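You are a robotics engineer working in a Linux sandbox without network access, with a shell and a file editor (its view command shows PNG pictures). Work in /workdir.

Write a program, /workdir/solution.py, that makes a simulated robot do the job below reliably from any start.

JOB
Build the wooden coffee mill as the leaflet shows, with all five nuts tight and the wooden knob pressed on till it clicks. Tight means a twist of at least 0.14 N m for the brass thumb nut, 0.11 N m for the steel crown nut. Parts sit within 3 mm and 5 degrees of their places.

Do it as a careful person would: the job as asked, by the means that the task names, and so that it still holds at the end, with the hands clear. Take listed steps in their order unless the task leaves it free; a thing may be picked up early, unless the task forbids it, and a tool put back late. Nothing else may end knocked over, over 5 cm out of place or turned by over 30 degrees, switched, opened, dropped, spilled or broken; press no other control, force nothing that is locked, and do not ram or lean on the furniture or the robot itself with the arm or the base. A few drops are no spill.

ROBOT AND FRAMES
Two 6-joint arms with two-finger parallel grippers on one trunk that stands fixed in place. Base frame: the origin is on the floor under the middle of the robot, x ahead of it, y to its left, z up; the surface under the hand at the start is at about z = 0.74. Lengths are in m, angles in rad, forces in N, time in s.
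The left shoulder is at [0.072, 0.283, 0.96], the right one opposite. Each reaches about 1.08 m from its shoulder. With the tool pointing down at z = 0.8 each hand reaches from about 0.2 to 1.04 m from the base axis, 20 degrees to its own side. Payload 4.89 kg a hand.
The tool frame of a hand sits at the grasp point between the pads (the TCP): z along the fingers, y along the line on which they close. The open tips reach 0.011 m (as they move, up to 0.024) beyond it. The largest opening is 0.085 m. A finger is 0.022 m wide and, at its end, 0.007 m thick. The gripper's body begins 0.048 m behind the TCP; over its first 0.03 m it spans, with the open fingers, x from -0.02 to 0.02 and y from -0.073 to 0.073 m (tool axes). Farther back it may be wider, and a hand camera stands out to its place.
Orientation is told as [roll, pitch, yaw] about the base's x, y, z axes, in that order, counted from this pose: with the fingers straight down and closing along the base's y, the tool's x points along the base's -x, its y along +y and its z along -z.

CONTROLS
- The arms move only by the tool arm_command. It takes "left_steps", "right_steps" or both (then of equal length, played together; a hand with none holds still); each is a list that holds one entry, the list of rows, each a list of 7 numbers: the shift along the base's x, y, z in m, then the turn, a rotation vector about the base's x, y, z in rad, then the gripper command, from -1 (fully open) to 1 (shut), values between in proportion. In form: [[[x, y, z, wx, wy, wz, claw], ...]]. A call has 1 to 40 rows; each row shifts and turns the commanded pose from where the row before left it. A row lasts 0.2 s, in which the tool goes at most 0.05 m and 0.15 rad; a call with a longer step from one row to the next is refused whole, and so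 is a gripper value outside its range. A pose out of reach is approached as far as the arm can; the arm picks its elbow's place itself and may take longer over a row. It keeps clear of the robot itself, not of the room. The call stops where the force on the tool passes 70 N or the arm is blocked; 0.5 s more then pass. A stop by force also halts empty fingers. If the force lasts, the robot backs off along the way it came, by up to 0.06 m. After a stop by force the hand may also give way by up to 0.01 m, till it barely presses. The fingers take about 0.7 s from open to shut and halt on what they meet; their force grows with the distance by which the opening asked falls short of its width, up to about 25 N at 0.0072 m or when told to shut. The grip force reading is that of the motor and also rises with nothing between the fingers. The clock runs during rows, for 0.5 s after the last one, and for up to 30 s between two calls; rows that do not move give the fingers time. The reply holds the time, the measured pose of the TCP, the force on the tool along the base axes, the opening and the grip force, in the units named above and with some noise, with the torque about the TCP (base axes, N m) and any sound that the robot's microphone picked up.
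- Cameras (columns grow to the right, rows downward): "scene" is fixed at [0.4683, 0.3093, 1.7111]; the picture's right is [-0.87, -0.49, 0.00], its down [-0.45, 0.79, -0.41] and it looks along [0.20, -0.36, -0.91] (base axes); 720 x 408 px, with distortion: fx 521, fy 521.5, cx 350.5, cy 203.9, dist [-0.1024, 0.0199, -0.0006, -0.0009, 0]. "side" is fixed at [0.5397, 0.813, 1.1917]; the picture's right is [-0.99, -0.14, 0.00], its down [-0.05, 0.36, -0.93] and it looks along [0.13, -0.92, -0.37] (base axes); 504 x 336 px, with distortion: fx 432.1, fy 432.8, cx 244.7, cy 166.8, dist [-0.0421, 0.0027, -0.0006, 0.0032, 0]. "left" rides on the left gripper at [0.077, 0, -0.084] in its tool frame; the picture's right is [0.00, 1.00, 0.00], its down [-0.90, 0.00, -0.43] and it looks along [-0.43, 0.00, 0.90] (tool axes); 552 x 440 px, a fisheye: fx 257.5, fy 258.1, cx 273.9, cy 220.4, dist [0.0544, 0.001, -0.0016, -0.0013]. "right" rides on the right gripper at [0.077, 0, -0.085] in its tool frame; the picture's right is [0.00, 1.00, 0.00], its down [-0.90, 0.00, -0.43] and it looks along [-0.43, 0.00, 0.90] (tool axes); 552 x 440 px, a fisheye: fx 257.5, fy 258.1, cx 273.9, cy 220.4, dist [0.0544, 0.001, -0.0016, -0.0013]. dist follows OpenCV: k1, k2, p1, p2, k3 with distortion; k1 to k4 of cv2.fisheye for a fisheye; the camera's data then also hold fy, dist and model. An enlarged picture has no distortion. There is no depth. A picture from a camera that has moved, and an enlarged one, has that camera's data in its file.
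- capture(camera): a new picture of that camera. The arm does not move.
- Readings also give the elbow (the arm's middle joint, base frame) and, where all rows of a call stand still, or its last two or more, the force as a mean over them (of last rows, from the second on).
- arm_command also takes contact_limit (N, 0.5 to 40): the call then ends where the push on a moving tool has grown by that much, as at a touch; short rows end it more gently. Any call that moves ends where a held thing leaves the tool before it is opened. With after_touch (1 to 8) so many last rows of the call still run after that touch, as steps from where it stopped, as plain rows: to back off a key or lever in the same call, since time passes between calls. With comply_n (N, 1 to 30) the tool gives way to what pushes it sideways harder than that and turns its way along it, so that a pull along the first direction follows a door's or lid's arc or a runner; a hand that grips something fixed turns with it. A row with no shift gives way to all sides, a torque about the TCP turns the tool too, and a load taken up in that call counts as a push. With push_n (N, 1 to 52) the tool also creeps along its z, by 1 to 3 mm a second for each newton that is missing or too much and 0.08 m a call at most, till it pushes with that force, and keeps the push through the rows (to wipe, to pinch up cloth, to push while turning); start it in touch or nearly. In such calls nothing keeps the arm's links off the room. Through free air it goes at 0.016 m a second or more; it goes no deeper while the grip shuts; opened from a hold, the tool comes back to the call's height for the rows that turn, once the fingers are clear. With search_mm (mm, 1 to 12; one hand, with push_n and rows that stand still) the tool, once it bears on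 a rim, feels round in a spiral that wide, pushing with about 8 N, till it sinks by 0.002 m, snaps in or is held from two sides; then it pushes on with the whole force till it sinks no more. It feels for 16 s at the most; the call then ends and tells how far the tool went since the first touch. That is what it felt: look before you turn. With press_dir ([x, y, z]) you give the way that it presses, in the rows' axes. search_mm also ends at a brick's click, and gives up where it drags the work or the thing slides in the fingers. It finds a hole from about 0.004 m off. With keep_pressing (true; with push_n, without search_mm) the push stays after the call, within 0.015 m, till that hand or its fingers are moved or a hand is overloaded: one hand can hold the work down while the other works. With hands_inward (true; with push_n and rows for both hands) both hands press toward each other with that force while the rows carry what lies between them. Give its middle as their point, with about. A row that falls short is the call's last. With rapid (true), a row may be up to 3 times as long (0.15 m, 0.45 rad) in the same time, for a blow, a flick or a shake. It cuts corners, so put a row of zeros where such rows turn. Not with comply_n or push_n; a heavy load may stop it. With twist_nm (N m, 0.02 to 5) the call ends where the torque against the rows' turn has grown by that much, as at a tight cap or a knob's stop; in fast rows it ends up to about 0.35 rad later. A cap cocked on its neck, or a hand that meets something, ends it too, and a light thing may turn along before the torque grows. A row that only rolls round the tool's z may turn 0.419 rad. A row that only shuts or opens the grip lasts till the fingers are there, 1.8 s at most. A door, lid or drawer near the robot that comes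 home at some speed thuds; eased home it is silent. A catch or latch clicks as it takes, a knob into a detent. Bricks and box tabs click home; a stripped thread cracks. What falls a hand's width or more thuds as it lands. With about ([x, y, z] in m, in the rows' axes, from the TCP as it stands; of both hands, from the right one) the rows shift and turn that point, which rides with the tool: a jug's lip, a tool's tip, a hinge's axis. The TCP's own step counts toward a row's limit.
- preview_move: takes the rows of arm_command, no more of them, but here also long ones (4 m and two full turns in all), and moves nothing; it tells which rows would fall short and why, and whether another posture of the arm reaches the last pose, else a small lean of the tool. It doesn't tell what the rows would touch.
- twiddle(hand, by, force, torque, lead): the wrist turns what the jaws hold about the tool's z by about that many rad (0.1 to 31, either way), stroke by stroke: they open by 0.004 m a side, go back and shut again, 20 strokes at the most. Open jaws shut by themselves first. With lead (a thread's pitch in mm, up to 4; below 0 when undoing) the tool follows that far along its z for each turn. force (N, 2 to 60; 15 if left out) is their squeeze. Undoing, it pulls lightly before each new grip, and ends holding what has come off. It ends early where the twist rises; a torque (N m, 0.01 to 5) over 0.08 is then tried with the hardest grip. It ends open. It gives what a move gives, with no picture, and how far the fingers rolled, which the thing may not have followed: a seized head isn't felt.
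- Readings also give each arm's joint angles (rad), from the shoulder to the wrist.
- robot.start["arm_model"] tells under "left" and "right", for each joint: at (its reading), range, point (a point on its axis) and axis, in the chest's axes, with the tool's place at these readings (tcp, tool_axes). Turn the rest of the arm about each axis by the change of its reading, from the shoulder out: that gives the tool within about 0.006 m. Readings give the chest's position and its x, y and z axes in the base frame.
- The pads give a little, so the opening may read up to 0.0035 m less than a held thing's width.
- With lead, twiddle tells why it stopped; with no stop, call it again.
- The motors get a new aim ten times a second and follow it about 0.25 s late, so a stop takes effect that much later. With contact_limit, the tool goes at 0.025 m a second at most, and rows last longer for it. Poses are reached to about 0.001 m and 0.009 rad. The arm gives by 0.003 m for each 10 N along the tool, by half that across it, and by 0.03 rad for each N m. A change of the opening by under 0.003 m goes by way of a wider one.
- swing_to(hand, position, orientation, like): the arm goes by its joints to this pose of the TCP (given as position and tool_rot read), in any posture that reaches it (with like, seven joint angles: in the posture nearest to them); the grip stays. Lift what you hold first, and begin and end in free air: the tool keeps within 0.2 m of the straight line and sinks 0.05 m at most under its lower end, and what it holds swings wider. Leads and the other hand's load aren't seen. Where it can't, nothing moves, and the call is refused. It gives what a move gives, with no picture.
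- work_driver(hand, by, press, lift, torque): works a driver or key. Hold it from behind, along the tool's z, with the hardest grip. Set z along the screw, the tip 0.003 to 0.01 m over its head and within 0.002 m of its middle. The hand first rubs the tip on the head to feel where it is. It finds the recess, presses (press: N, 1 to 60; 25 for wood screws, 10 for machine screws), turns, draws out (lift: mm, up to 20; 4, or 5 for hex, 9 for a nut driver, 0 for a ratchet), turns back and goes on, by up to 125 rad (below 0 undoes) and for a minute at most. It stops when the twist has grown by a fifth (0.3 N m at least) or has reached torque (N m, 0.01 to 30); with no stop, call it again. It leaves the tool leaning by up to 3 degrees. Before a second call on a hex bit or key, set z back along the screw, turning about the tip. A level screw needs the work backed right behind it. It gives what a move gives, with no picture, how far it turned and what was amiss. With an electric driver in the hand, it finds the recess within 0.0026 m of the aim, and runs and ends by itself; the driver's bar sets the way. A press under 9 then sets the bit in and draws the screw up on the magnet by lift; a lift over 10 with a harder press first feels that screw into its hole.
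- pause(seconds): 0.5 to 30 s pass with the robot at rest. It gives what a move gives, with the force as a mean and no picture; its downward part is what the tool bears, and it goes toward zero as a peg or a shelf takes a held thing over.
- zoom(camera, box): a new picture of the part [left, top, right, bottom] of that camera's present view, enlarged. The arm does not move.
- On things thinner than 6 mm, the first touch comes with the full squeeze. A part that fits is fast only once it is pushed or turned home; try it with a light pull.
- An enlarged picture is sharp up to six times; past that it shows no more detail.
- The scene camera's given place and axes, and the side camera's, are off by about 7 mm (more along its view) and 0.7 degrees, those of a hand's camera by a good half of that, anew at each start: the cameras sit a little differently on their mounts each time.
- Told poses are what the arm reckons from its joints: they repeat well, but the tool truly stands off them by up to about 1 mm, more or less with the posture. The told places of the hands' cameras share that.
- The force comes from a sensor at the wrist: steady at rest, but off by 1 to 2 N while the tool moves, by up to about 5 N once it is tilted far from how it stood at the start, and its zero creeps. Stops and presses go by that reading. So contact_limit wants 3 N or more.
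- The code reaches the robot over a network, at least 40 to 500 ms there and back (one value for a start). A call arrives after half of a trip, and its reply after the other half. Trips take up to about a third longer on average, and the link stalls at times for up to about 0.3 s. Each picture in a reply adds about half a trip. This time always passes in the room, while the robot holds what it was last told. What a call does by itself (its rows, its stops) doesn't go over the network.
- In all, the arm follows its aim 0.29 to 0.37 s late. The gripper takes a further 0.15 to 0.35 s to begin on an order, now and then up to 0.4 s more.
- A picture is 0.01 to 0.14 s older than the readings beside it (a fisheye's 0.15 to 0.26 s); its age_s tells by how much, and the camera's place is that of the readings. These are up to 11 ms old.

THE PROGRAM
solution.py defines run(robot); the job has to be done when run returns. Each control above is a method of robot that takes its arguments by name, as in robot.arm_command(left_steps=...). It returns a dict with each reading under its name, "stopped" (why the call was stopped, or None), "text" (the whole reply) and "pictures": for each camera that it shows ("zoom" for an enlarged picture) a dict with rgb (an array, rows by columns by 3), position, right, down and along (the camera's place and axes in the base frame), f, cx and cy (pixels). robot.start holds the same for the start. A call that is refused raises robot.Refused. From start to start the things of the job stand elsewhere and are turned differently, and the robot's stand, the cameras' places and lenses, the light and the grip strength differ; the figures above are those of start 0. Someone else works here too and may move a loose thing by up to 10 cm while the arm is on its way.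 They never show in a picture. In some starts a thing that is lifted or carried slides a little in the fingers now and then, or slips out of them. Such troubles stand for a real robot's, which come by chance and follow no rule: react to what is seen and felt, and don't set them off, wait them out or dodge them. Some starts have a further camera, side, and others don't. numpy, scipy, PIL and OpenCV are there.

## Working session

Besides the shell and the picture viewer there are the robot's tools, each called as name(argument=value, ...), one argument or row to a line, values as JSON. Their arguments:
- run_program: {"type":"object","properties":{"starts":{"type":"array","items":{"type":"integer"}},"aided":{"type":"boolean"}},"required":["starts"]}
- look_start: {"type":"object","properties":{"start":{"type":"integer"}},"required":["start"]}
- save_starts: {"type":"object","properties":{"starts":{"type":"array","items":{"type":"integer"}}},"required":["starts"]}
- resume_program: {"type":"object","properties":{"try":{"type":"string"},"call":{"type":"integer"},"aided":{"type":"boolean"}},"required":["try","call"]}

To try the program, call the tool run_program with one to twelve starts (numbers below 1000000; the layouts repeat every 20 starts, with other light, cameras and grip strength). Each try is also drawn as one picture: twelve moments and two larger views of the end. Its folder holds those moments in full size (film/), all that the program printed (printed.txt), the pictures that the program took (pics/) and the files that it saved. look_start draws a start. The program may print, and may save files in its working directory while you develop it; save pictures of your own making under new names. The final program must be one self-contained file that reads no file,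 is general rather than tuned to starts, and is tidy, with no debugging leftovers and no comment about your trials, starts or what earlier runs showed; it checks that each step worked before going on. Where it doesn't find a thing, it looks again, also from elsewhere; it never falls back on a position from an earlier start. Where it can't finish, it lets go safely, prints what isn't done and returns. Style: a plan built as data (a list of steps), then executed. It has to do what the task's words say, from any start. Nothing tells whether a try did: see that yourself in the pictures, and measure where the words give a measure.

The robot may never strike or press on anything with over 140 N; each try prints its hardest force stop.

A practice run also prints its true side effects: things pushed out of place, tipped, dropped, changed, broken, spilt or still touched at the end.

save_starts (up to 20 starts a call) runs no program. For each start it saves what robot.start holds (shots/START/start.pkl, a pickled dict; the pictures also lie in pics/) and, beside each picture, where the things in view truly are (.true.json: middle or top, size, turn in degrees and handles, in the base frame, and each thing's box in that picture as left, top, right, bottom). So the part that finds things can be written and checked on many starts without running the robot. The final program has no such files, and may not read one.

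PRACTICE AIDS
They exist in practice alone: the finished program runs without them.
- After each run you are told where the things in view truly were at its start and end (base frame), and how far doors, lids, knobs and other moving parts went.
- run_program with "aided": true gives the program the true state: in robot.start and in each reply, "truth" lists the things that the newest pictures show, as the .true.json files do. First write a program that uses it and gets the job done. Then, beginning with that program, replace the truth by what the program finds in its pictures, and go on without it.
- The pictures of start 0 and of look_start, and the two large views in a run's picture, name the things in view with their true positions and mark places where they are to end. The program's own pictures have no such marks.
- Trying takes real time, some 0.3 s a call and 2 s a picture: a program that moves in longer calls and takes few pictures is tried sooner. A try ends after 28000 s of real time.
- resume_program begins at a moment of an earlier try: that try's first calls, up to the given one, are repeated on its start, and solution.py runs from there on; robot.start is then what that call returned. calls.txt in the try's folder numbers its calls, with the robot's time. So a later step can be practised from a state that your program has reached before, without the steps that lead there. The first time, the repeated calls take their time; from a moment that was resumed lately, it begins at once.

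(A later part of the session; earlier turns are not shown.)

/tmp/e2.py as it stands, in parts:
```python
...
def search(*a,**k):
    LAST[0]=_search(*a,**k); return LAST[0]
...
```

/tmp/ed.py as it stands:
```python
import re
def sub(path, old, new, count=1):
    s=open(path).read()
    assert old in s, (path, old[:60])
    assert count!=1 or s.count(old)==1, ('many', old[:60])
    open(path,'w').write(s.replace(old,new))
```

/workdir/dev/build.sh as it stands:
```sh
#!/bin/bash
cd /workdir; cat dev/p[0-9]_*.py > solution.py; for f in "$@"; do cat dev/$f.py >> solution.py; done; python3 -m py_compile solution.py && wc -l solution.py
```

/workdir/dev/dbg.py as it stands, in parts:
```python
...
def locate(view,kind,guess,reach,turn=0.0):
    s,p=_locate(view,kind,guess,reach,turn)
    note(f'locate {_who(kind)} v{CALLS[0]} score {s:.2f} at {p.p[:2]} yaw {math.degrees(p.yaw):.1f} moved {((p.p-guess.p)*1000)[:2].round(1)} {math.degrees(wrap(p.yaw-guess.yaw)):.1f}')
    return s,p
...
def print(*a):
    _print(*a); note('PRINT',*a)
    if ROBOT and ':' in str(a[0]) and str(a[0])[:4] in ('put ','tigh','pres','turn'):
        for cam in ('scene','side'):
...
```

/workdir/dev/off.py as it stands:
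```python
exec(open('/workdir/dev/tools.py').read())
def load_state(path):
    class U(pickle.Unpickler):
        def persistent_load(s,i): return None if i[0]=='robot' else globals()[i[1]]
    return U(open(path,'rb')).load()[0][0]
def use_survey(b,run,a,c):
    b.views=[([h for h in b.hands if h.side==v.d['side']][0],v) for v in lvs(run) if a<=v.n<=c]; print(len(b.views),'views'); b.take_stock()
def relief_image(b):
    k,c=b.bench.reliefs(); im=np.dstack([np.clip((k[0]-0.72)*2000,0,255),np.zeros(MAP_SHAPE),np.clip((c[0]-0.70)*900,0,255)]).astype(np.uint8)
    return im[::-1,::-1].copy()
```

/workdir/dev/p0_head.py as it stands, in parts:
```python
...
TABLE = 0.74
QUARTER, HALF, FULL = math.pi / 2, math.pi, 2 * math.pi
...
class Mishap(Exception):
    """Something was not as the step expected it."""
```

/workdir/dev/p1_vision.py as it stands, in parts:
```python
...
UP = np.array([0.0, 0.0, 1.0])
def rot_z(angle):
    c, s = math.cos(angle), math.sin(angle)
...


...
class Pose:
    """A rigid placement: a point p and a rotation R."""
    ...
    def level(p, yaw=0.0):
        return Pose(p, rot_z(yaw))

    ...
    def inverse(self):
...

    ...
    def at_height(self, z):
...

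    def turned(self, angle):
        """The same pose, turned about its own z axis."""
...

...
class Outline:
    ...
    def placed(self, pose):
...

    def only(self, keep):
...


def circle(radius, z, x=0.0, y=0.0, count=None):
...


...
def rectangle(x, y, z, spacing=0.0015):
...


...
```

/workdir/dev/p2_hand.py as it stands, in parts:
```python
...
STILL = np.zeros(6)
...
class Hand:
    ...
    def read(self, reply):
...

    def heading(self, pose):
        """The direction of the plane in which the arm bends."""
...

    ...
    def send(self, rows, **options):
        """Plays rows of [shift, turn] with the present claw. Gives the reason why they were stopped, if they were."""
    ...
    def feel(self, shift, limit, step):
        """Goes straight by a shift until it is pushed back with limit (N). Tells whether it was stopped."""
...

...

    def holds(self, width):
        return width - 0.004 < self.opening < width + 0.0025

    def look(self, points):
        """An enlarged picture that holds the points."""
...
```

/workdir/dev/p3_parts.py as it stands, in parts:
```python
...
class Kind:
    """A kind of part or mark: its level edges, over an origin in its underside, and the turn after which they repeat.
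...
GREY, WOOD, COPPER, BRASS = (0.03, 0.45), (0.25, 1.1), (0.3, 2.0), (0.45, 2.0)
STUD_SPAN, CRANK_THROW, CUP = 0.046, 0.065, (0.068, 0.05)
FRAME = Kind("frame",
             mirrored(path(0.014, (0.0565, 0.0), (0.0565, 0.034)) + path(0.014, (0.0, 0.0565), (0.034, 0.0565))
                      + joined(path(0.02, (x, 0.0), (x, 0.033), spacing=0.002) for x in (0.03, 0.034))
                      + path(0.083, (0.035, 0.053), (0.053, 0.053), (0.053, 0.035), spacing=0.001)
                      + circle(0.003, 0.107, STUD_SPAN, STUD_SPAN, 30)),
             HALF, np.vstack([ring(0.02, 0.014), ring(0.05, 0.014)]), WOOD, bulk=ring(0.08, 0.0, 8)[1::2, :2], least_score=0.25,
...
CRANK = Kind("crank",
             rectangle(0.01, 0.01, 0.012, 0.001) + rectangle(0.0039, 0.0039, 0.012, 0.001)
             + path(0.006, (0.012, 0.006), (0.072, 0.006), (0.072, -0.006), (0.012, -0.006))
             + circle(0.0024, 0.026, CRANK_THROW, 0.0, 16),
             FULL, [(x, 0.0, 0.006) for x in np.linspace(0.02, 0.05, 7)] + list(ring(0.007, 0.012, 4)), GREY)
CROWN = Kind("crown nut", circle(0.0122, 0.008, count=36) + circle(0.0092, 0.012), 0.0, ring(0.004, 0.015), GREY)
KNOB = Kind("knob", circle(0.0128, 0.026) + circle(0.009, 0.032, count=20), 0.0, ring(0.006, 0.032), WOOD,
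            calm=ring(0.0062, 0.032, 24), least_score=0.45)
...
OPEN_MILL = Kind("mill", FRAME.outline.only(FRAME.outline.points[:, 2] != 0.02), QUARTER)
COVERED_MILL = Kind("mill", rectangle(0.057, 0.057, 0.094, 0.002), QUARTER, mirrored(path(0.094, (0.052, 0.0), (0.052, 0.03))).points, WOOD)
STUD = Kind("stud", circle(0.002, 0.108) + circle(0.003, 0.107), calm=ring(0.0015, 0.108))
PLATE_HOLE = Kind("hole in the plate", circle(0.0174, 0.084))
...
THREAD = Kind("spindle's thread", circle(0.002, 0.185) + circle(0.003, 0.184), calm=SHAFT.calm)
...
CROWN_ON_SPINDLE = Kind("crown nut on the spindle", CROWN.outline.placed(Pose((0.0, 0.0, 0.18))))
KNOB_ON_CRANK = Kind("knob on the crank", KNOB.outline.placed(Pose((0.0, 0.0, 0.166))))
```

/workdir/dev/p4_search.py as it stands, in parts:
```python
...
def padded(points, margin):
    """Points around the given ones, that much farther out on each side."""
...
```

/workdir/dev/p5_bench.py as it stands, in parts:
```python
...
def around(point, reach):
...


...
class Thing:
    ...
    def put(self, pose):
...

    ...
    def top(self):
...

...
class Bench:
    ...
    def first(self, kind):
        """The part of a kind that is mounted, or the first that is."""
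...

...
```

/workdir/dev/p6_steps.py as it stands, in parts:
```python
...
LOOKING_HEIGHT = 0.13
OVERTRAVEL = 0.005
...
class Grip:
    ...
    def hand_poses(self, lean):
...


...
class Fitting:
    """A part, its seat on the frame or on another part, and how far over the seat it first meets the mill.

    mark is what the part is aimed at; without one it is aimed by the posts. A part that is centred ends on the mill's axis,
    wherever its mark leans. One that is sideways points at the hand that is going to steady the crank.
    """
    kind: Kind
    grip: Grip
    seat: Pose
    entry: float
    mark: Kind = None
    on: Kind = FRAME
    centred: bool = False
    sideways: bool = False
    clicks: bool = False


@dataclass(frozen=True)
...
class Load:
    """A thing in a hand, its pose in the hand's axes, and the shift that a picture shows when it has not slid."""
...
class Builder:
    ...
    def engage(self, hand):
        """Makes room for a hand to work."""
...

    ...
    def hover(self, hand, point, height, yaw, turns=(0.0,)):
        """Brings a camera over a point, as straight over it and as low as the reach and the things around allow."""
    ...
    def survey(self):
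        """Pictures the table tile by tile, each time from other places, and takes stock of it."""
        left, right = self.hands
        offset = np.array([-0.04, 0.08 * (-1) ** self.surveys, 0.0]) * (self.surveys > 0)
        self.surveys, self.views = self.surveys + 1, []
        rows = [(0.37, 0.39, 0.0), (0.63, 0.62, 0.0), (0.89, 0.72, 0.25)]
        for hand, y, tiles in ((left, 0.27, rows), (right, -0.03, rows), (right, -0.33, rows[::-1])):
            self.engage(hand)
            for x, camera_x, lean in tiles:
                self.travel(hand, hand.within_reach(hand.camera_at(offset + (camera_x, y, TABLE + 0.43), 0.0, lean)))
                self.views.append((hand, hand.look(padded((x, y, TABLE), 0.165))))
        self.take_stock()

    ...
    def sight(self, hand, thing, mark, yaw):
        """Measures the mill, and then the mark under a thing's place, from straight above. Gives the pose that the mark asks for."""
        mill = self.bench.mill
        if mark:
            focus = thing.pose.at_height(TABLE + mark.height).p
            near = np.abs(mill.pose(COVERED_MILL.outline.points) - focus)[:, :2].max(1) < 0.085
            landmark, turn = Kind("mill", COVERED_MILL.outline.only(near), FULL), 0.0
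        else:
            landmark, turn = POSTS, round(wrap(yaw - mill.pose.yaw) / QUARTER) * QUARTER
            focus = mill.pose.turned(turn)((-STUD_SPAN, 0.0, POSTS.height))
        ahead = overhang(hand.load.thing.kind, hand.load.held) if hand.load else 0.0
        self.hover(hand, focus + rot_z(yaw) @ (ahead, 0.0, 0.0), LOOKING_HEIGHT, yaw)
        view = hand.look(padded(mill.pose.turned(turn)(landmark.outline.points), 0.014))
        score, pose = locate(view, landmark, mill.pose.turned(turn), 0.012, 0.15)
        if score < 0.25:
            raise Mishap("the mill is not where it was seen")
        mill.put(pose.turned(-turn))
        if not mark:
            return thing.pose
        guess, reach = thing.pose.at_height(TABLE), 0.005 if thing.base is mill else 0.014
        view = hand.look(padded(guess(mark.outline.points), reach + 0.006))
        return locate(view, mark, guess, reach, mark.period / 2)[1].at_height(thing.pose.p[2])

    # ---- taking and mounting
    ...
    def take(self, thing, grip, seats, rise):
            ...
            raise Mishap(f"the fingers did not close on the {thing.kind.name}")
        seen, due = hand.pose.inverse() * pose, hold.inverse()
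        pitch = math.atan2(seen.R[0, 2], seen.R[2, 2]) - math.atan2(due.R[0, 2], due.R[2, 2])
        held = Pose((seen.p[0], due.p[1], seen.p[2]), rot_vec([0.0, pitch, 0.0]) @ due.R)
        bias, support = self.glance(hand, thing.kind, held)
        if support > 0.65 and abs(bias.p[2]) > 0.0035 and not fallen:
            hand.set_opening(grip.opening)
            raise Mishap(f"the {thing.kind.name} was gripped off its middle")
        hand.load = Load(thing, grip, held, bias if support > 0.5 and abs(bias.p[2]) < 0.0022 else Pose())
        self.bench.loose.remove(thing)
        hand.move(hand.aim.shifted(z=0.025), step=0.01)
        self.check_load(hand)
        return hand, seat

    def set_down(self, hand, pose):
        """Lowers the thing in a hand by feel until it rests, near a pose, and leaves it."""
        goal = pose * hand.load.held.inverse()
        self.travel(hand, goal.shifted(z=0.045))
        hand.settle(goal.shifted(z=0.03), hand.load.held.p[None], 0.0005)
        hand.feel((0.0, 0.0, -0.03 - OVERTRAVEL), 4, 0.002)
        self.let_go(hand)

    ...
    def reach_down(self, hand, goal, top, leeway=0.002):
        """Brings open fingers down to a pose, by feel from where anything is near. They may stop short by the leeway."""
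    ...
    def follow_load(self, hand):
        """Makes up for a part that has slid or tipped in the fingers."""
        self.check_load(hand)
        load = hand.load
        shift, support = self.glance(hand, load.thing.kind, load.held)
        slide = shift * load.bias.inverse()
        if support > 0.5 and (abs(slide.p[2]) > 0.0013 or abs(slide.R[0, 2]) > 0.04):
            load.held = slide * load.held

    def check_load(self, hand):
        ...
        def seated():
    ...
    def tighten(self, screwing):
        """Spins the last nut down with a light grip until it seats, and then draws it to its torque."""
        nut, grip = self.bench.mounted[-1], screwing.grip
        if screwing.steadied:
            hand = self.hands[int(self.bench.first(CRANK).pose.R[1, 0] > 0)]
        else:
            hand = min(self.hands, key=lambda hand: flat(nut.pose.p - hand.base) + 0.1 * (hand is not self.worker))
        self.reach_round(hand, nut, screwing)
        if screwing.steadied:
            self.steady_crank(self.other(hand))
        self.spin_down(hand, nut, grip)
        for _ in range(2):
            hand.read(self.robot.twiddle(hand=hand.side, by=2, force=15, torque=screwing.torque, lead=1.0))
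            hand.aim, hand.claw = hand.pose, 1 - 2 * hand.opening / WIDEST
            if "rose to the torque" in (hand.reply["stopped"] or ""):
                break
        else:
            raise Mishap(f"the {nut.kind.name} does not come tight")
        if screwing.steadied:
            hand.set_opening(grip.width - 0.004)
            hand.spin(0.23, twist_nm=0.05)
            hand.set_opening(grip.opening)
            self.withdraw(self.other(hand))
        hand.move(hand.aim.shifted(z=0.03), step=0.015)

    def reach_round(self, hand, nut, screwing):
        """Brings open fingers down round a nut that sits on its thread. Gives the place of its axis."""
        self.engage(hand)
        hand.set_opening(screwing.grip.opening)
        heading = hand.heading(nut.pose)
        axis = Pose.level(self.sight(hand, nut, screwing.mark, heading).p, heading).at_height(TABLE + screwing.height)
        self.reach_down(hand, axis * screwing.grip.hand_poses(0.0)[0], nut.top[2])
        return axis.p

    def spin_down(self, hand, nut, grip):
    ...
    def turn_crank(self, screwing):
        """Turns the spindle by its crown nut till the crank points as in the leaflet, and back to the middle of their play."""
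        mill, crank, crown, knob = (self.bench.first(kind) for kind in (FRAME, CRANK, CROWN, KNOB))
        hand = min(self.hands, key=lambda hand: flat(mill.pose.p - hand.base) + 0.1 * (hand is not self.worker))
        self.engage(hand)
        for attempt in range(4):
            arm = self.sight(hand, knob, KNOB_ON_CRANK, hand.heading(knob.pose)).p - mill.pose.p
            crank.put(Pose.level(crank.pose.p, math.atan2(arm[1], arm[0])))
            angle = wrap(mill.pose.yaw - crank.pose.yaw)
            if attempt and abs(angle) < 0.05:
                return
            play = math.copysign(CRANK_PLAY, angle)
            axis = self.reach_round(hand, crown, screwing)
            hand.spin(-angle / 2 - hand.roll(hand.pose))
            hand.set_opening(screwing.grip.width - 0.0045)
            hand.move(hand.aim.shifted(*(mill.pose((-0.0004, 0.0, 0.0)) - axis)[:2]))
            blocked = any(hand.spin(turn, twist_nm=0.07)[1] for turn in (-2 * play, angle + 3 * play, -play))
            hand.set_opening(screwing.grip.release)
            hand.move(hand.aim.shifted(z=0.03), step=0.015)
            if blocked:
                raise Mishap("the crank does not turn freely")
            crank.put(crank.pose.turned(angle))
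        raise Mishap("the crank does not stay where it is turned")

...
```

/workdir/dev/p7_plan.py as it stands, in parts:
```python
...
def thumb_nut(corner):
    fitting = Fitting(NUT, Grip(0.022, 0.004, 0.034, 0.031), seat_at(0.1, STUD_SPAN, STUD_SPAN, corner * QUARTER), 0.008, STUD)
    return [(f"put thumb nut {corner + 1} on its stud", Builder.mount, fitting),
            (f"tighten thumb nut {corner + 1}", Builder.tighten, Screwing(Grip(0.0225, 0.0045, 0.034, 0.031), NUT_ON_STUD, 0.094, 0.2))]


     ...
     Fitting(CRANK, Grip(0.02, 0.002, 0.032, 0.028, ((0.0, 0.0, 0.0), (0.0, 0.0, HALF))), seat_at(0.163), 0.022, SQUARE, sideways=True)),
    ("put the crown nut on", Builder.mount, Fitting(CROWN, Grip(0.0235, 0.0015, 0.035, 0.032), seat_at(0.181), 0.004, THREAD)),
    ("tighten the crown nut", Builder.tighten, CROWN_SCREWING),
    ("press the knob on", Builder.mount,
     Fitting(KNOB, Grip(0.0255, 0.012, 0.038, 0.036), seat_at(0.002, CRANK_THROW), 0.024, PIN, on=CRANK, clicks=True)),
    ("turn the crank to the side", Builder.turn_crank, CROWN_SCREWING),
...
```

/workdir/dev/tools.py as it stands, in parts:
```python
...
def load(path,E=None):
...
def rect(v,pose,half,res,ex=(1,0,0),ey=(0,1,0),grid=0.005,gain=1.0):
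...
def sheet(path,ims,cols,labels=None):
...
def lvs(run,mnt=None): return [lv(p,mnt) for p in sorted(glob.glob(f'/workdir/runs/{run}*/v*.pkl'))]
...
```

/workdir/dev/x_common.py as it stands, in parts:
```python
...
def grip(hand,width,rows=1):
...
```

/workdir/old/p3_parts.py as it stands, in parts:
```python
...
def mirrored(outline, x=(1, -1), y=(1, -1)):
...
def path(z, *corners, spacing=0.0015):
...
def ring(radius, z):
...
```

```bash
cd /workdir; cat > /tmp/e1.py <<'EOF'
exec(open('/tmp/ed.py').read())
P='/workdir/dev/p6_steps.py'
sub('/workdir/dev/p2_hand.py','''    def holds(self, width):''','''    def weigh(self):
        """The downward force on the hand at rest."""
        self.send([STILL] * 5)
        return -self.reply.get(self.side + "_mean force", self.reply[self.side + "_contact_force"])[2]

    def holds(self, width):''')
sub(P,'''        hand.load = Load(thing, grip, held, bias if support > 0.5 and abs(bias.p[2]) < 0.0022 else Pose())''',
'''        hand.load = Load(thing, grip, held, bias if support > 0.45 else Pose())''')
sub(P,'''        """Makes up for a part that has slid or tipped in the fingers."""''',
'''        """Makes up for a part that has slid down or tipped, both from where it is due and from where it was seen at first."""''')
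sub(P,'''        slide = shift * load.bias.inverse()
        if support > 0.5 and (abs(slide.p[2]) > 0.0013 or abs(slide.R[0, 2]) > 0.04):
            load.held = slide * load.held
''','''
        def extent(change):
            return max(-change.p[2] / 0.0013, abs(change.R[0, 2]) / 0.04)

        slide = min(shift, shift * load.bias.inverse(), key=extent)
        if support > 0.5 and extent(slide) > 1:
            load.held = slide * load.held
''')
sub(P,'''    wherever its mark leans. One that is sideways points at the hand that is going to steady the crank.
''','''    wherever its mark leans. One that is sideways points at the hand that is going to steady the crank. One that catches
    is held by its seat.
''')
sub(P,'''    sideways: bool = False
    clicks: bool = False
''','''    sideways: bool = False
    catches: bool = False
    clicks: bool = False
''')
sub(P,'''        self.check_load(hand)
        way, heard = goal.p - above.p - UP * OVERTRAVEL, ""
''','''        weight = hand.weigh() if fitting.catches else None
        self.check_load(hand)
        way, heard = goal.p - above.p - UP * OVERTRAVEL, ""
''')
sub(P,'''            self.check_load(hand)
        return seated()
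''','''            self.check_load(hand)
        return seated() or fitting.catches and self.caught(hand, weight)

    def caught(self, hand, weight):
        """Pulls lightly at a part of some weight. If the mill comes along, the part is fast, and all is eased down again."""
        fast = hand.feel(UP * 0.011, 3, 0.002) or hand.weigh() > weight + 1.0
        if fast:
            hand.feel(-UP * (0.011 + OVERTRAVEL), 4, 0.002)
        return fast
''')
# sight
sub(P,'''        self.hover(hand, focus + rot_z(yaw) @ (ahead, 0.0, 0.0), LOOKING_HEIGHT, yaw)
        view = hand.look(padded(mill.pose.turned(turn)(landmark.outline.points), 0.014))
        score, pose = locate(view, landmark, mill.pose.turned(turn), 0.012, 0.15)
        if score < 0.25:
            raise Mishap("the mill is not where it was seen")
        mill.put(pose.turned(-turn))
''','''        self.hover(hand, focus + rot_z(yaw) @ (ahead, 0.0, 0.0), LOOKING_HEIGHT, yaw)
        view = hand.look(padded(mill.pose.turned(turn)(landmark.outline.points), 0.014))
        score, pose = locate(view, landmark, mill.pose.turned(turn), 0.012, 0.15)
        if score < 0.28:
            raise Mishap("the mill is not where it was seen")
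        mill.put(pose.turned(-turn))
''')
sub(P,'''        return locate(view, mark, guess, reach, mark.period / 2)[1].at_height(thing.pose.p[2])
''','''        score, pose = locate(view, mark, guess, reach, mark.period / 2)
        if score < 0.16:
            raise Mishap(f"the {mark.name} is not to be seen")
        return pose.at_height(thing.pose.p[2])
''')
sub(P,'''        self.reach_round(hand, nut, screwing)
        if screwing.steadied:
            self.steady''','''        self.reach_down(hand, self.sight_nut(hand, nut, screwing), nut.top[2])
        if screwing.steadied:
            self.steady''')
sub(P,'''    def reach_round(self, hand, nut, screwing):
        """Brings open fingers down round a nut that sits on its thread. Gives the place of its axis."""
''','''    def sight_nut(self, hand, nut, screwing):
        """Measures a nut on its thread, and the crank if that is under it. Gives the hand's pose for turning the nut."""
''')
sub(P,'''        self.reach_down(hand, axis * screwing.grip.hand_poses(0.0)[0], nut.top[2])
        return axis.p
''','''        if screwing.steadied:
            crank = self.bench.first(CRANK)
            view = hand.look(padded(crank.pose(ring(CRANK.radius, 0.006)), 0.004))
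            score, pose = locate(view, CRANK_ARM, axis.at_height(crank.pose.p[2]), 0.002, HALF)
            if score < 0.25:
                raise Mishap("the crank is not to be seen")
            crank.put(Pose.level(crank.pose.p, pose.yaw))
        return axis * screwing.grip.hand_poses(0.0)[0]
''')
sub(P,'''        mill, crank, crown, knob = (self.bench.first(kind) for kind in (FRAME, CRANK, CROWN, KNOB))''','''        mill, crank, crown = (self.bench.first(kind) for kind in (FRAME, CRANK, CROWN))''')
sub(P,'''        self.engage(hand)
        for attempt in range(4):
            arm = self.sight(hand, knob, KNOB_ON_CRANK, hand.heading(knob.pose)).p - mill.pose.p
            crank.put(Pose.level(crank.pose.p, math.atan2(arm[1], arm[0])))
''','''        for attempt in range(4):
            hold = self.sight_nut(hand, crown, screwing)
''')
sub(P,'''            axis = self.reach_round(hand, crown, screwing)
''','''            self.reach_down(hand, hold, crown.top[2])
''')
sub(P,'''mill.pose((-0.0004, 0.0, 0.0)) - axis)''','''mill.pose((-0.0004, 0.0, 0.0)) - hold.p)''')
Q='/workdir/dev/p3_parts.py'
sub(Q,'''KNOB_ON_CRANK = Kind("knob on the crank", KNOB.outline.placed(Pose((0.0, 0.0, 0.166))))
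''','''CRANK_ARM = Kind("crank's arm", mirrored(path(0.006, (0.018, 0.006), (0.072, 0.006), spacing=0.001), x=(1,)), FULL)
''')
sub(Q,'''COVERED_MILL = Kind("mill", rectangle(0.057, 0.057, 0.094, 0.002), QUARTER, mirrored(path(0.094, (0.052, 0.0), (0.052, 0.03))).points, WOOD)
''','''DECK = rectangle(0.057, 0.057, 0.094, 0.002)
COVERED_MILL = Kind("mill",
                    DECK + mirrored(circle(0.0108, 0.107, STUD_SPAN, STUD_SPAN, 30)) + circle(0.0174, 0.094, count=60)
                    + circle(0.024, 0.102, count=60) + circle(0.038, 0.132),
                    QUARTER, mirrored(path(0.094, (0.052, 0.0), (0.052, 0.03))).points, WOOD)
''')
sub(P,'''            near = np.abs(mill.pose(COVERED_MILL.outline.points) - focus)[:, :2].max(1) < 0.085
            landmark, turn = Kind("mill", COVERED_MILL.outline.only(near), FULL), 0.0''','''            near = np.abs(mill.pose(DECK.points) - focus)[:, :2].max(1) < 0.085
            landmark, turn = Kind("mill", DECK.only(near), FULL), 0.0''')
R='/workdir/dev/p7_plan.py'
sub(R,'''corner * QUARTER), 0.008, STUD)''','''corner * QUARTER), 0.008, STUD, catches=True)''')
sub(R,'''0.004, THREAD))''','''0.004, THREAD, catches=True))''')
sub(R,'''on=CRANK, clicks=True)''','''on=CRANK, catches=True, clicks=True)''')
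EOF
python3 /tmp/e1.py; cat > /tmp/t1.py <<'EOF'
exec(open('/workdir/dev/off.py').read())
import time
V={v.n:v for v in lvs('032') if v.n>=615}
for a,c in ((635,652),(668,685),(708,726)):
    vs=[V[n] for n in V if a<=n<=c]
    t0=time.time(); r=search(vs,COVERED_MILL,around((0.72,0.011),0.11),TABLE,0.0015,count=3)
    print(len(vs),[(round(s,2),p.p[:2],round(math.degrees(p.yaw),1)) for s,p in r],time.time()-t0)
    old=Kind('m',DECK+circle(0.0174,0.094,count=60),QUARTER,COVERED_MILL.skin,WOOD)
for n in (615,656,689):
    t0=time.time(); s,p=locate(V[n],CRANK_ARM,Pose.level((0.7186,0.0104+(0.003 if n>615 else 0),0.903),0),0.002,HALF); print(n,s,p.p,math.degrees(p.yaw),time.time()-t0)
EOF
python3 /tmp/t1.py
```

```text
9 [(0.52, array([0.7195, 0.0105]), 0.0), (0.29, array([0.817, 0.081]), 0.0), (0.24, array([ 0.673 , -0.0015]), 86.2)] 0.3394629955291748
9 [(0.66, array([0.7195, 0.012 ]), 0.0), (0.29, array([0.6715, 0.012 ]), 89.5), (0.26, array([0.697 , 0.0795]), 86.2)] 0.3329463005065918
9 [(0.51, array([0.7195, 0.0105]), 0.0), (0.28, array([0.817, 0.081]), 0.0), (0.25, array([ 0.673 , -0.0015]), 86.2)] 0.33439159393310547
615 0.4792516827583313 [0.7179 0.0107 0.903 ] -77.91062632265762 2.9099931716918945
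656 0.4618546962738037 [0.7183 0.0147 0.903 ] -75.90116705184663 2.9149513244628906
689 0.42333945631980896 [0.718  0.0153 0.903 ] -75.66540222278826 2.6659116744995117
```

```bash
cd /workdir; sed -i "s/return dict(s.r,stopped=stop/return dict(s.r,stopped=stop/" dev/mock.py; timeout 300 python3 dev/mock.py 4 2>&1 | tail -5; dev/build.sh dbg cfg
```

```text
4 turn the crank to the side the crank does not stay where it is turned
4 t=1375 calls=526 pics=154 rrrlrrrrrrrlrrrrrrr [('r', 0.12, 0.6, np.float64(1.3), np.float64(0.1), 'wall panel'), ('r', 0.2, 0.6, np.float64(1.5), np.float64(0.1), 'wall panel'), ('l', 0.0, 8.3, np.float64(0.3), np.float64(0.5), 'wall panel'), ('r', 0.12, 0.0, np.float64(1.1), np.float64(0.1), 'front rail'), ('r', 0.2, 0.5, np.float64(0.1), np.float64(0.0), 'ring burr')] ['the spindle in look off 0.00 h 0.22', 'tighten the crown nut stretch 0.815', 'tighten the crown nut stretch 0.817', 'tighten the crown nut stretch 0.819', 'tighten the crown nut stretch 0.821', 'tighten the crown nut stretch 0.823', 'tighten the crown nut stretch 0.825', 'tighten the crown nut stretch 0.828', 'tighten the crown nut stretch 0.830', 'tighten the crown nut stretch 0.832', 'tighten the crown nut stretch 0.834', 'tighten the crown nut stretch 0.836']
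1748 solution.py
```

```bash
cd /workdir; python3 - <<'EOF'
exec(open('/tmp/ed.py').read())
sub('/workdir/dev/p6_steps.py','locate(view, CRANK_ARM, axis.at_height(crank.pose.p[2]), 0.002, HALF)','locate(view, CRANK_ARM, crank.pose, 0.004, HALF)')
EOF
sed -i 's/0.7186,0.0104+(0.003 if n>615 else 0),0.903),0),0.002/0.72,0.011,0.903),0),0.004/' /tmp/t1.py; python3 /tmp/t1.py | tail -3; timeout 300 python3 dev/mock.py 4 2>&1 | tail -5; dev/build.sh dbg cfg
```

```text
615 0.5471241474151611 [0.7191 0.0129 0.903 ] -79.42895959628775 0.3618357181549072
656 0.5059168338775635 [0.7187 0.0138 0.903 ] -76.28415953853 0.3659951686859131
689 0.49474477767944336 [0.7192 0.014  0.903 ] -76.10602919946346 0.36185669898986816
4 t=1315 calls=490 pics=148 rrrlrrrrrrrlrrrrrrr [('r', 0.12, 0.6, np.float64(1.3), np.float64(0.1), 'wall panel'), ('r', 0.2, 0.6, np.float64(1.5), np.float64(0.1), 'wall panel'), ('l', 0.0, 8.3, np.float64(0.3), np.float64(0.5), 'wall panel'), ('r', 0.12, 0.0, np.float64(1.1), np.float64(0.1), 'front rail'), ('r', 0.2, 0.5, np.float64(0.1), np.float64(0.0), 'ring burr')] ['the spindle in look off 0.00 h 0.22']
1748 solution.py
```

```bash
cd /workdir; cat > /tmp/t2.py <<'EOF'
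exec(open('/workdir/dev/off.py').read())
V={v.n:v for v in lvs('032') if v.n in(615,656,689,600)}
ims=[]
for n in (615,689):
    v=V[n]; s,p=locate(v,CRANK_ARM,Pose.level((0.72,0.011,0.903),0),0.004,HALF); print(n,s,p.p,math.degrees(p.yaw))
    ims.append(rect(v,p*Pose((0.035,0,0.006)),(0.048,0.016),0.00008,grid=0.006,gain=1.5))
sheet('/workdir/my/m.png',ims,1)
EOF
python3 /tmp/t2.py
```

```text
615 0.5471241474151611 [0.7191 0.0129 0.903 ] -79.42895959628775
689 0.49474477767944336 [0.7192 0.014  0.903 ] -76.10602919946346
```

View /workdir/my/m.png

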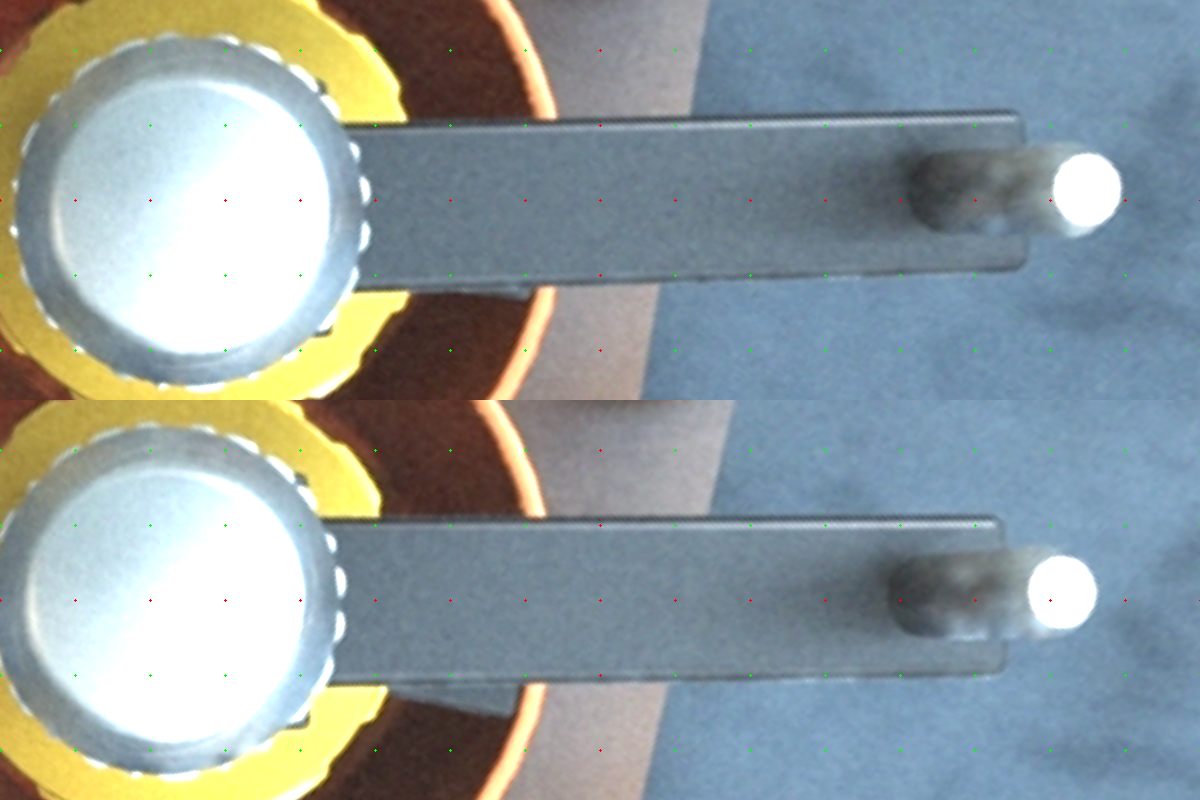

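```bash
cd /workdir; sed -i 's/path(0.006, (0.018, 0.006), (0.072, 0.006), spacing=0.001)/path(0.006, (0.018, 0.0063), (0.068, 0.0063), spacing=0.001)/' dev/p3_parts.py; cat > /tmp/t2.py <<'EOF'
exec(open('/workdir/dev/off.py').read())
V={v.n:v for v in lvs('032') if v.n in(615,656,689,600,576)}
for n in (576,600,615,656,689):
    v=V[n]; print(n,[ (round(s,2),round(math.degrees(p.yaw),1)) for s,p in [locate(v,CRANK_ARM,Pose.level((0.72+dx,0.011+dy,0.903),y0),0.004,HALF) for dx,dy,y0 in ((0,0,0),(0.001,0.0003,0.3),(-0.001,0.001,0.51),(0.0004,-0.001,1.0))]])
EOF
python3 /tmp/t2.py;  dev/build.sh dbg cfg
```

```text
576 [(0.62, -88.0), (0.58, -88.0), (0.58, -88.0), (0.57, -88.0)]
600 [(0.56, -78.6), (0.55, -78.7), (0.57, -78.7), (0.56, -78.6)]
615 [(0.59, -77.9), (0.57, -77.8), (0.58, -77.8), (0.57, -77.9)]
656 [(0.54, -76.4), (0.53, -76.2), (0.54, -76.2), (0.54, -76.4)]
689 [(0.56, -75.9), (0.55, -76.0), (0.55, -75.8), (0.55, -75.9)]
1748 solution.py
```

run_program(
  starts=[24],
)

```text
start 24: the program ran to its end; ended at 438 s after 204 calls; force stops 0; side effects: none; picture: runs/033_start24/film.png
truly, at the start (base frame, m): mill frame middle [0.627, -0.043, 0.794], turned 157.0 degrees; grounds drawer middle [0.561, 0.137, 0.761], turned -7.0 degrees; mill wall panel middle [0.735, 0.163, 0.781], turned -90.0 degrees; mill wall panel middle [0.771, 0.163, 0.781], turned -90.0 degrees; mill wall panel middle [0.807, 0.163, 0.781], turned -90.0 degrees; mill front rail middle [0.699, 0.163, 0.759], turned -90.0 degrees; mill top plate middle [0.791, -0.029, 0.745], turned -80.0 degrees; steel ring burr middle [0.936, -0.318, 0.752], turned 113.0 degrees; burr spindle middle [0.803, 0.095, 0.806], turned -90.0 degrees; copper bean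 hopper middle [0.802, -0.265, 0.76], turned -125.0 degrees; steel spacer middle [0.858, -0.175, 0.746], turned -29.0 degrees; notched grind wheel middle [0.587, -0.267, 0.744], turned -169.0 degrees; black lock ring middle [0.76, -0.14, 0.744], turned 38.0 degrees; mill crank arm middle [0.455, -0.098, 0.753], turned -43.0 degrees; brass thumb nut middle [0.63, -0.171, 0.746], turned 87.0 degrees; brass thumb nut middle [0.483, 0.055, 0.746], turned 63.0 degrees
truly, at the end (base frame, m): mill frame middle [0.627, -0.043, 0.794], turned 157.0 degrees; grounds drawer middle [0.632, -0.032, 0.775], turned 158.0 degrees; mill wall panel middle [0.739, 0.163, 0.781], turned -90.0 degrees; mill wall panel middle [0.771, 0.163, 0.781], turned -90.0 degrees; mill wall panel middle [0.807, 0.163, 0.781], turned -90.0 degrees; mill front rail middle [0.699, 0.163, 0.759], turned -90.0 degrees; mill top plate middle [0.791, -0.029, 0.745], turned -80.0 degrees; steel ring burr middle [0.936, -0.318, 0.752], turned 113.0 degrees; burr spindle middle [0.803, 0.095, 0.806], turned -90.0 degrees; copper bean hopper middle [0.802, -0.265, 0.76], turned -125.0 degrees; steel spacer middle [0.858, -0.175, 0.746], turned -29.0 degrees; notched grind wheel middle [0.587, -0.267, 0.744], turned -169.0 degrees; black lock ring middle [0.76, -0.14, 0.744], turned 38.0 degrees; mill crank arm middle [0.455, -0.098, 0.753], turned -43.0 degrees; brass thumb nut middle [0.63, -0.171, 0.746], turned 87.0 degrees; brass thumb nut middle [0.483, 0.055, 0.746], turned 63.0 degrees
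put the right wall in: the left hand was stopped: stopped in row 9 (left hand): the held thing left the tool; the commanded pose is now the measured one
put the right wall in: the wall panel is not to be found
put the right wall in: the wall panel is not to be found
put the right wall in: the right hand was stopped: out of reach
FAILED 6 put the right wall in
drawer:l0.3
real 441 s, calls 204, sim 421.6 03:44:50
```

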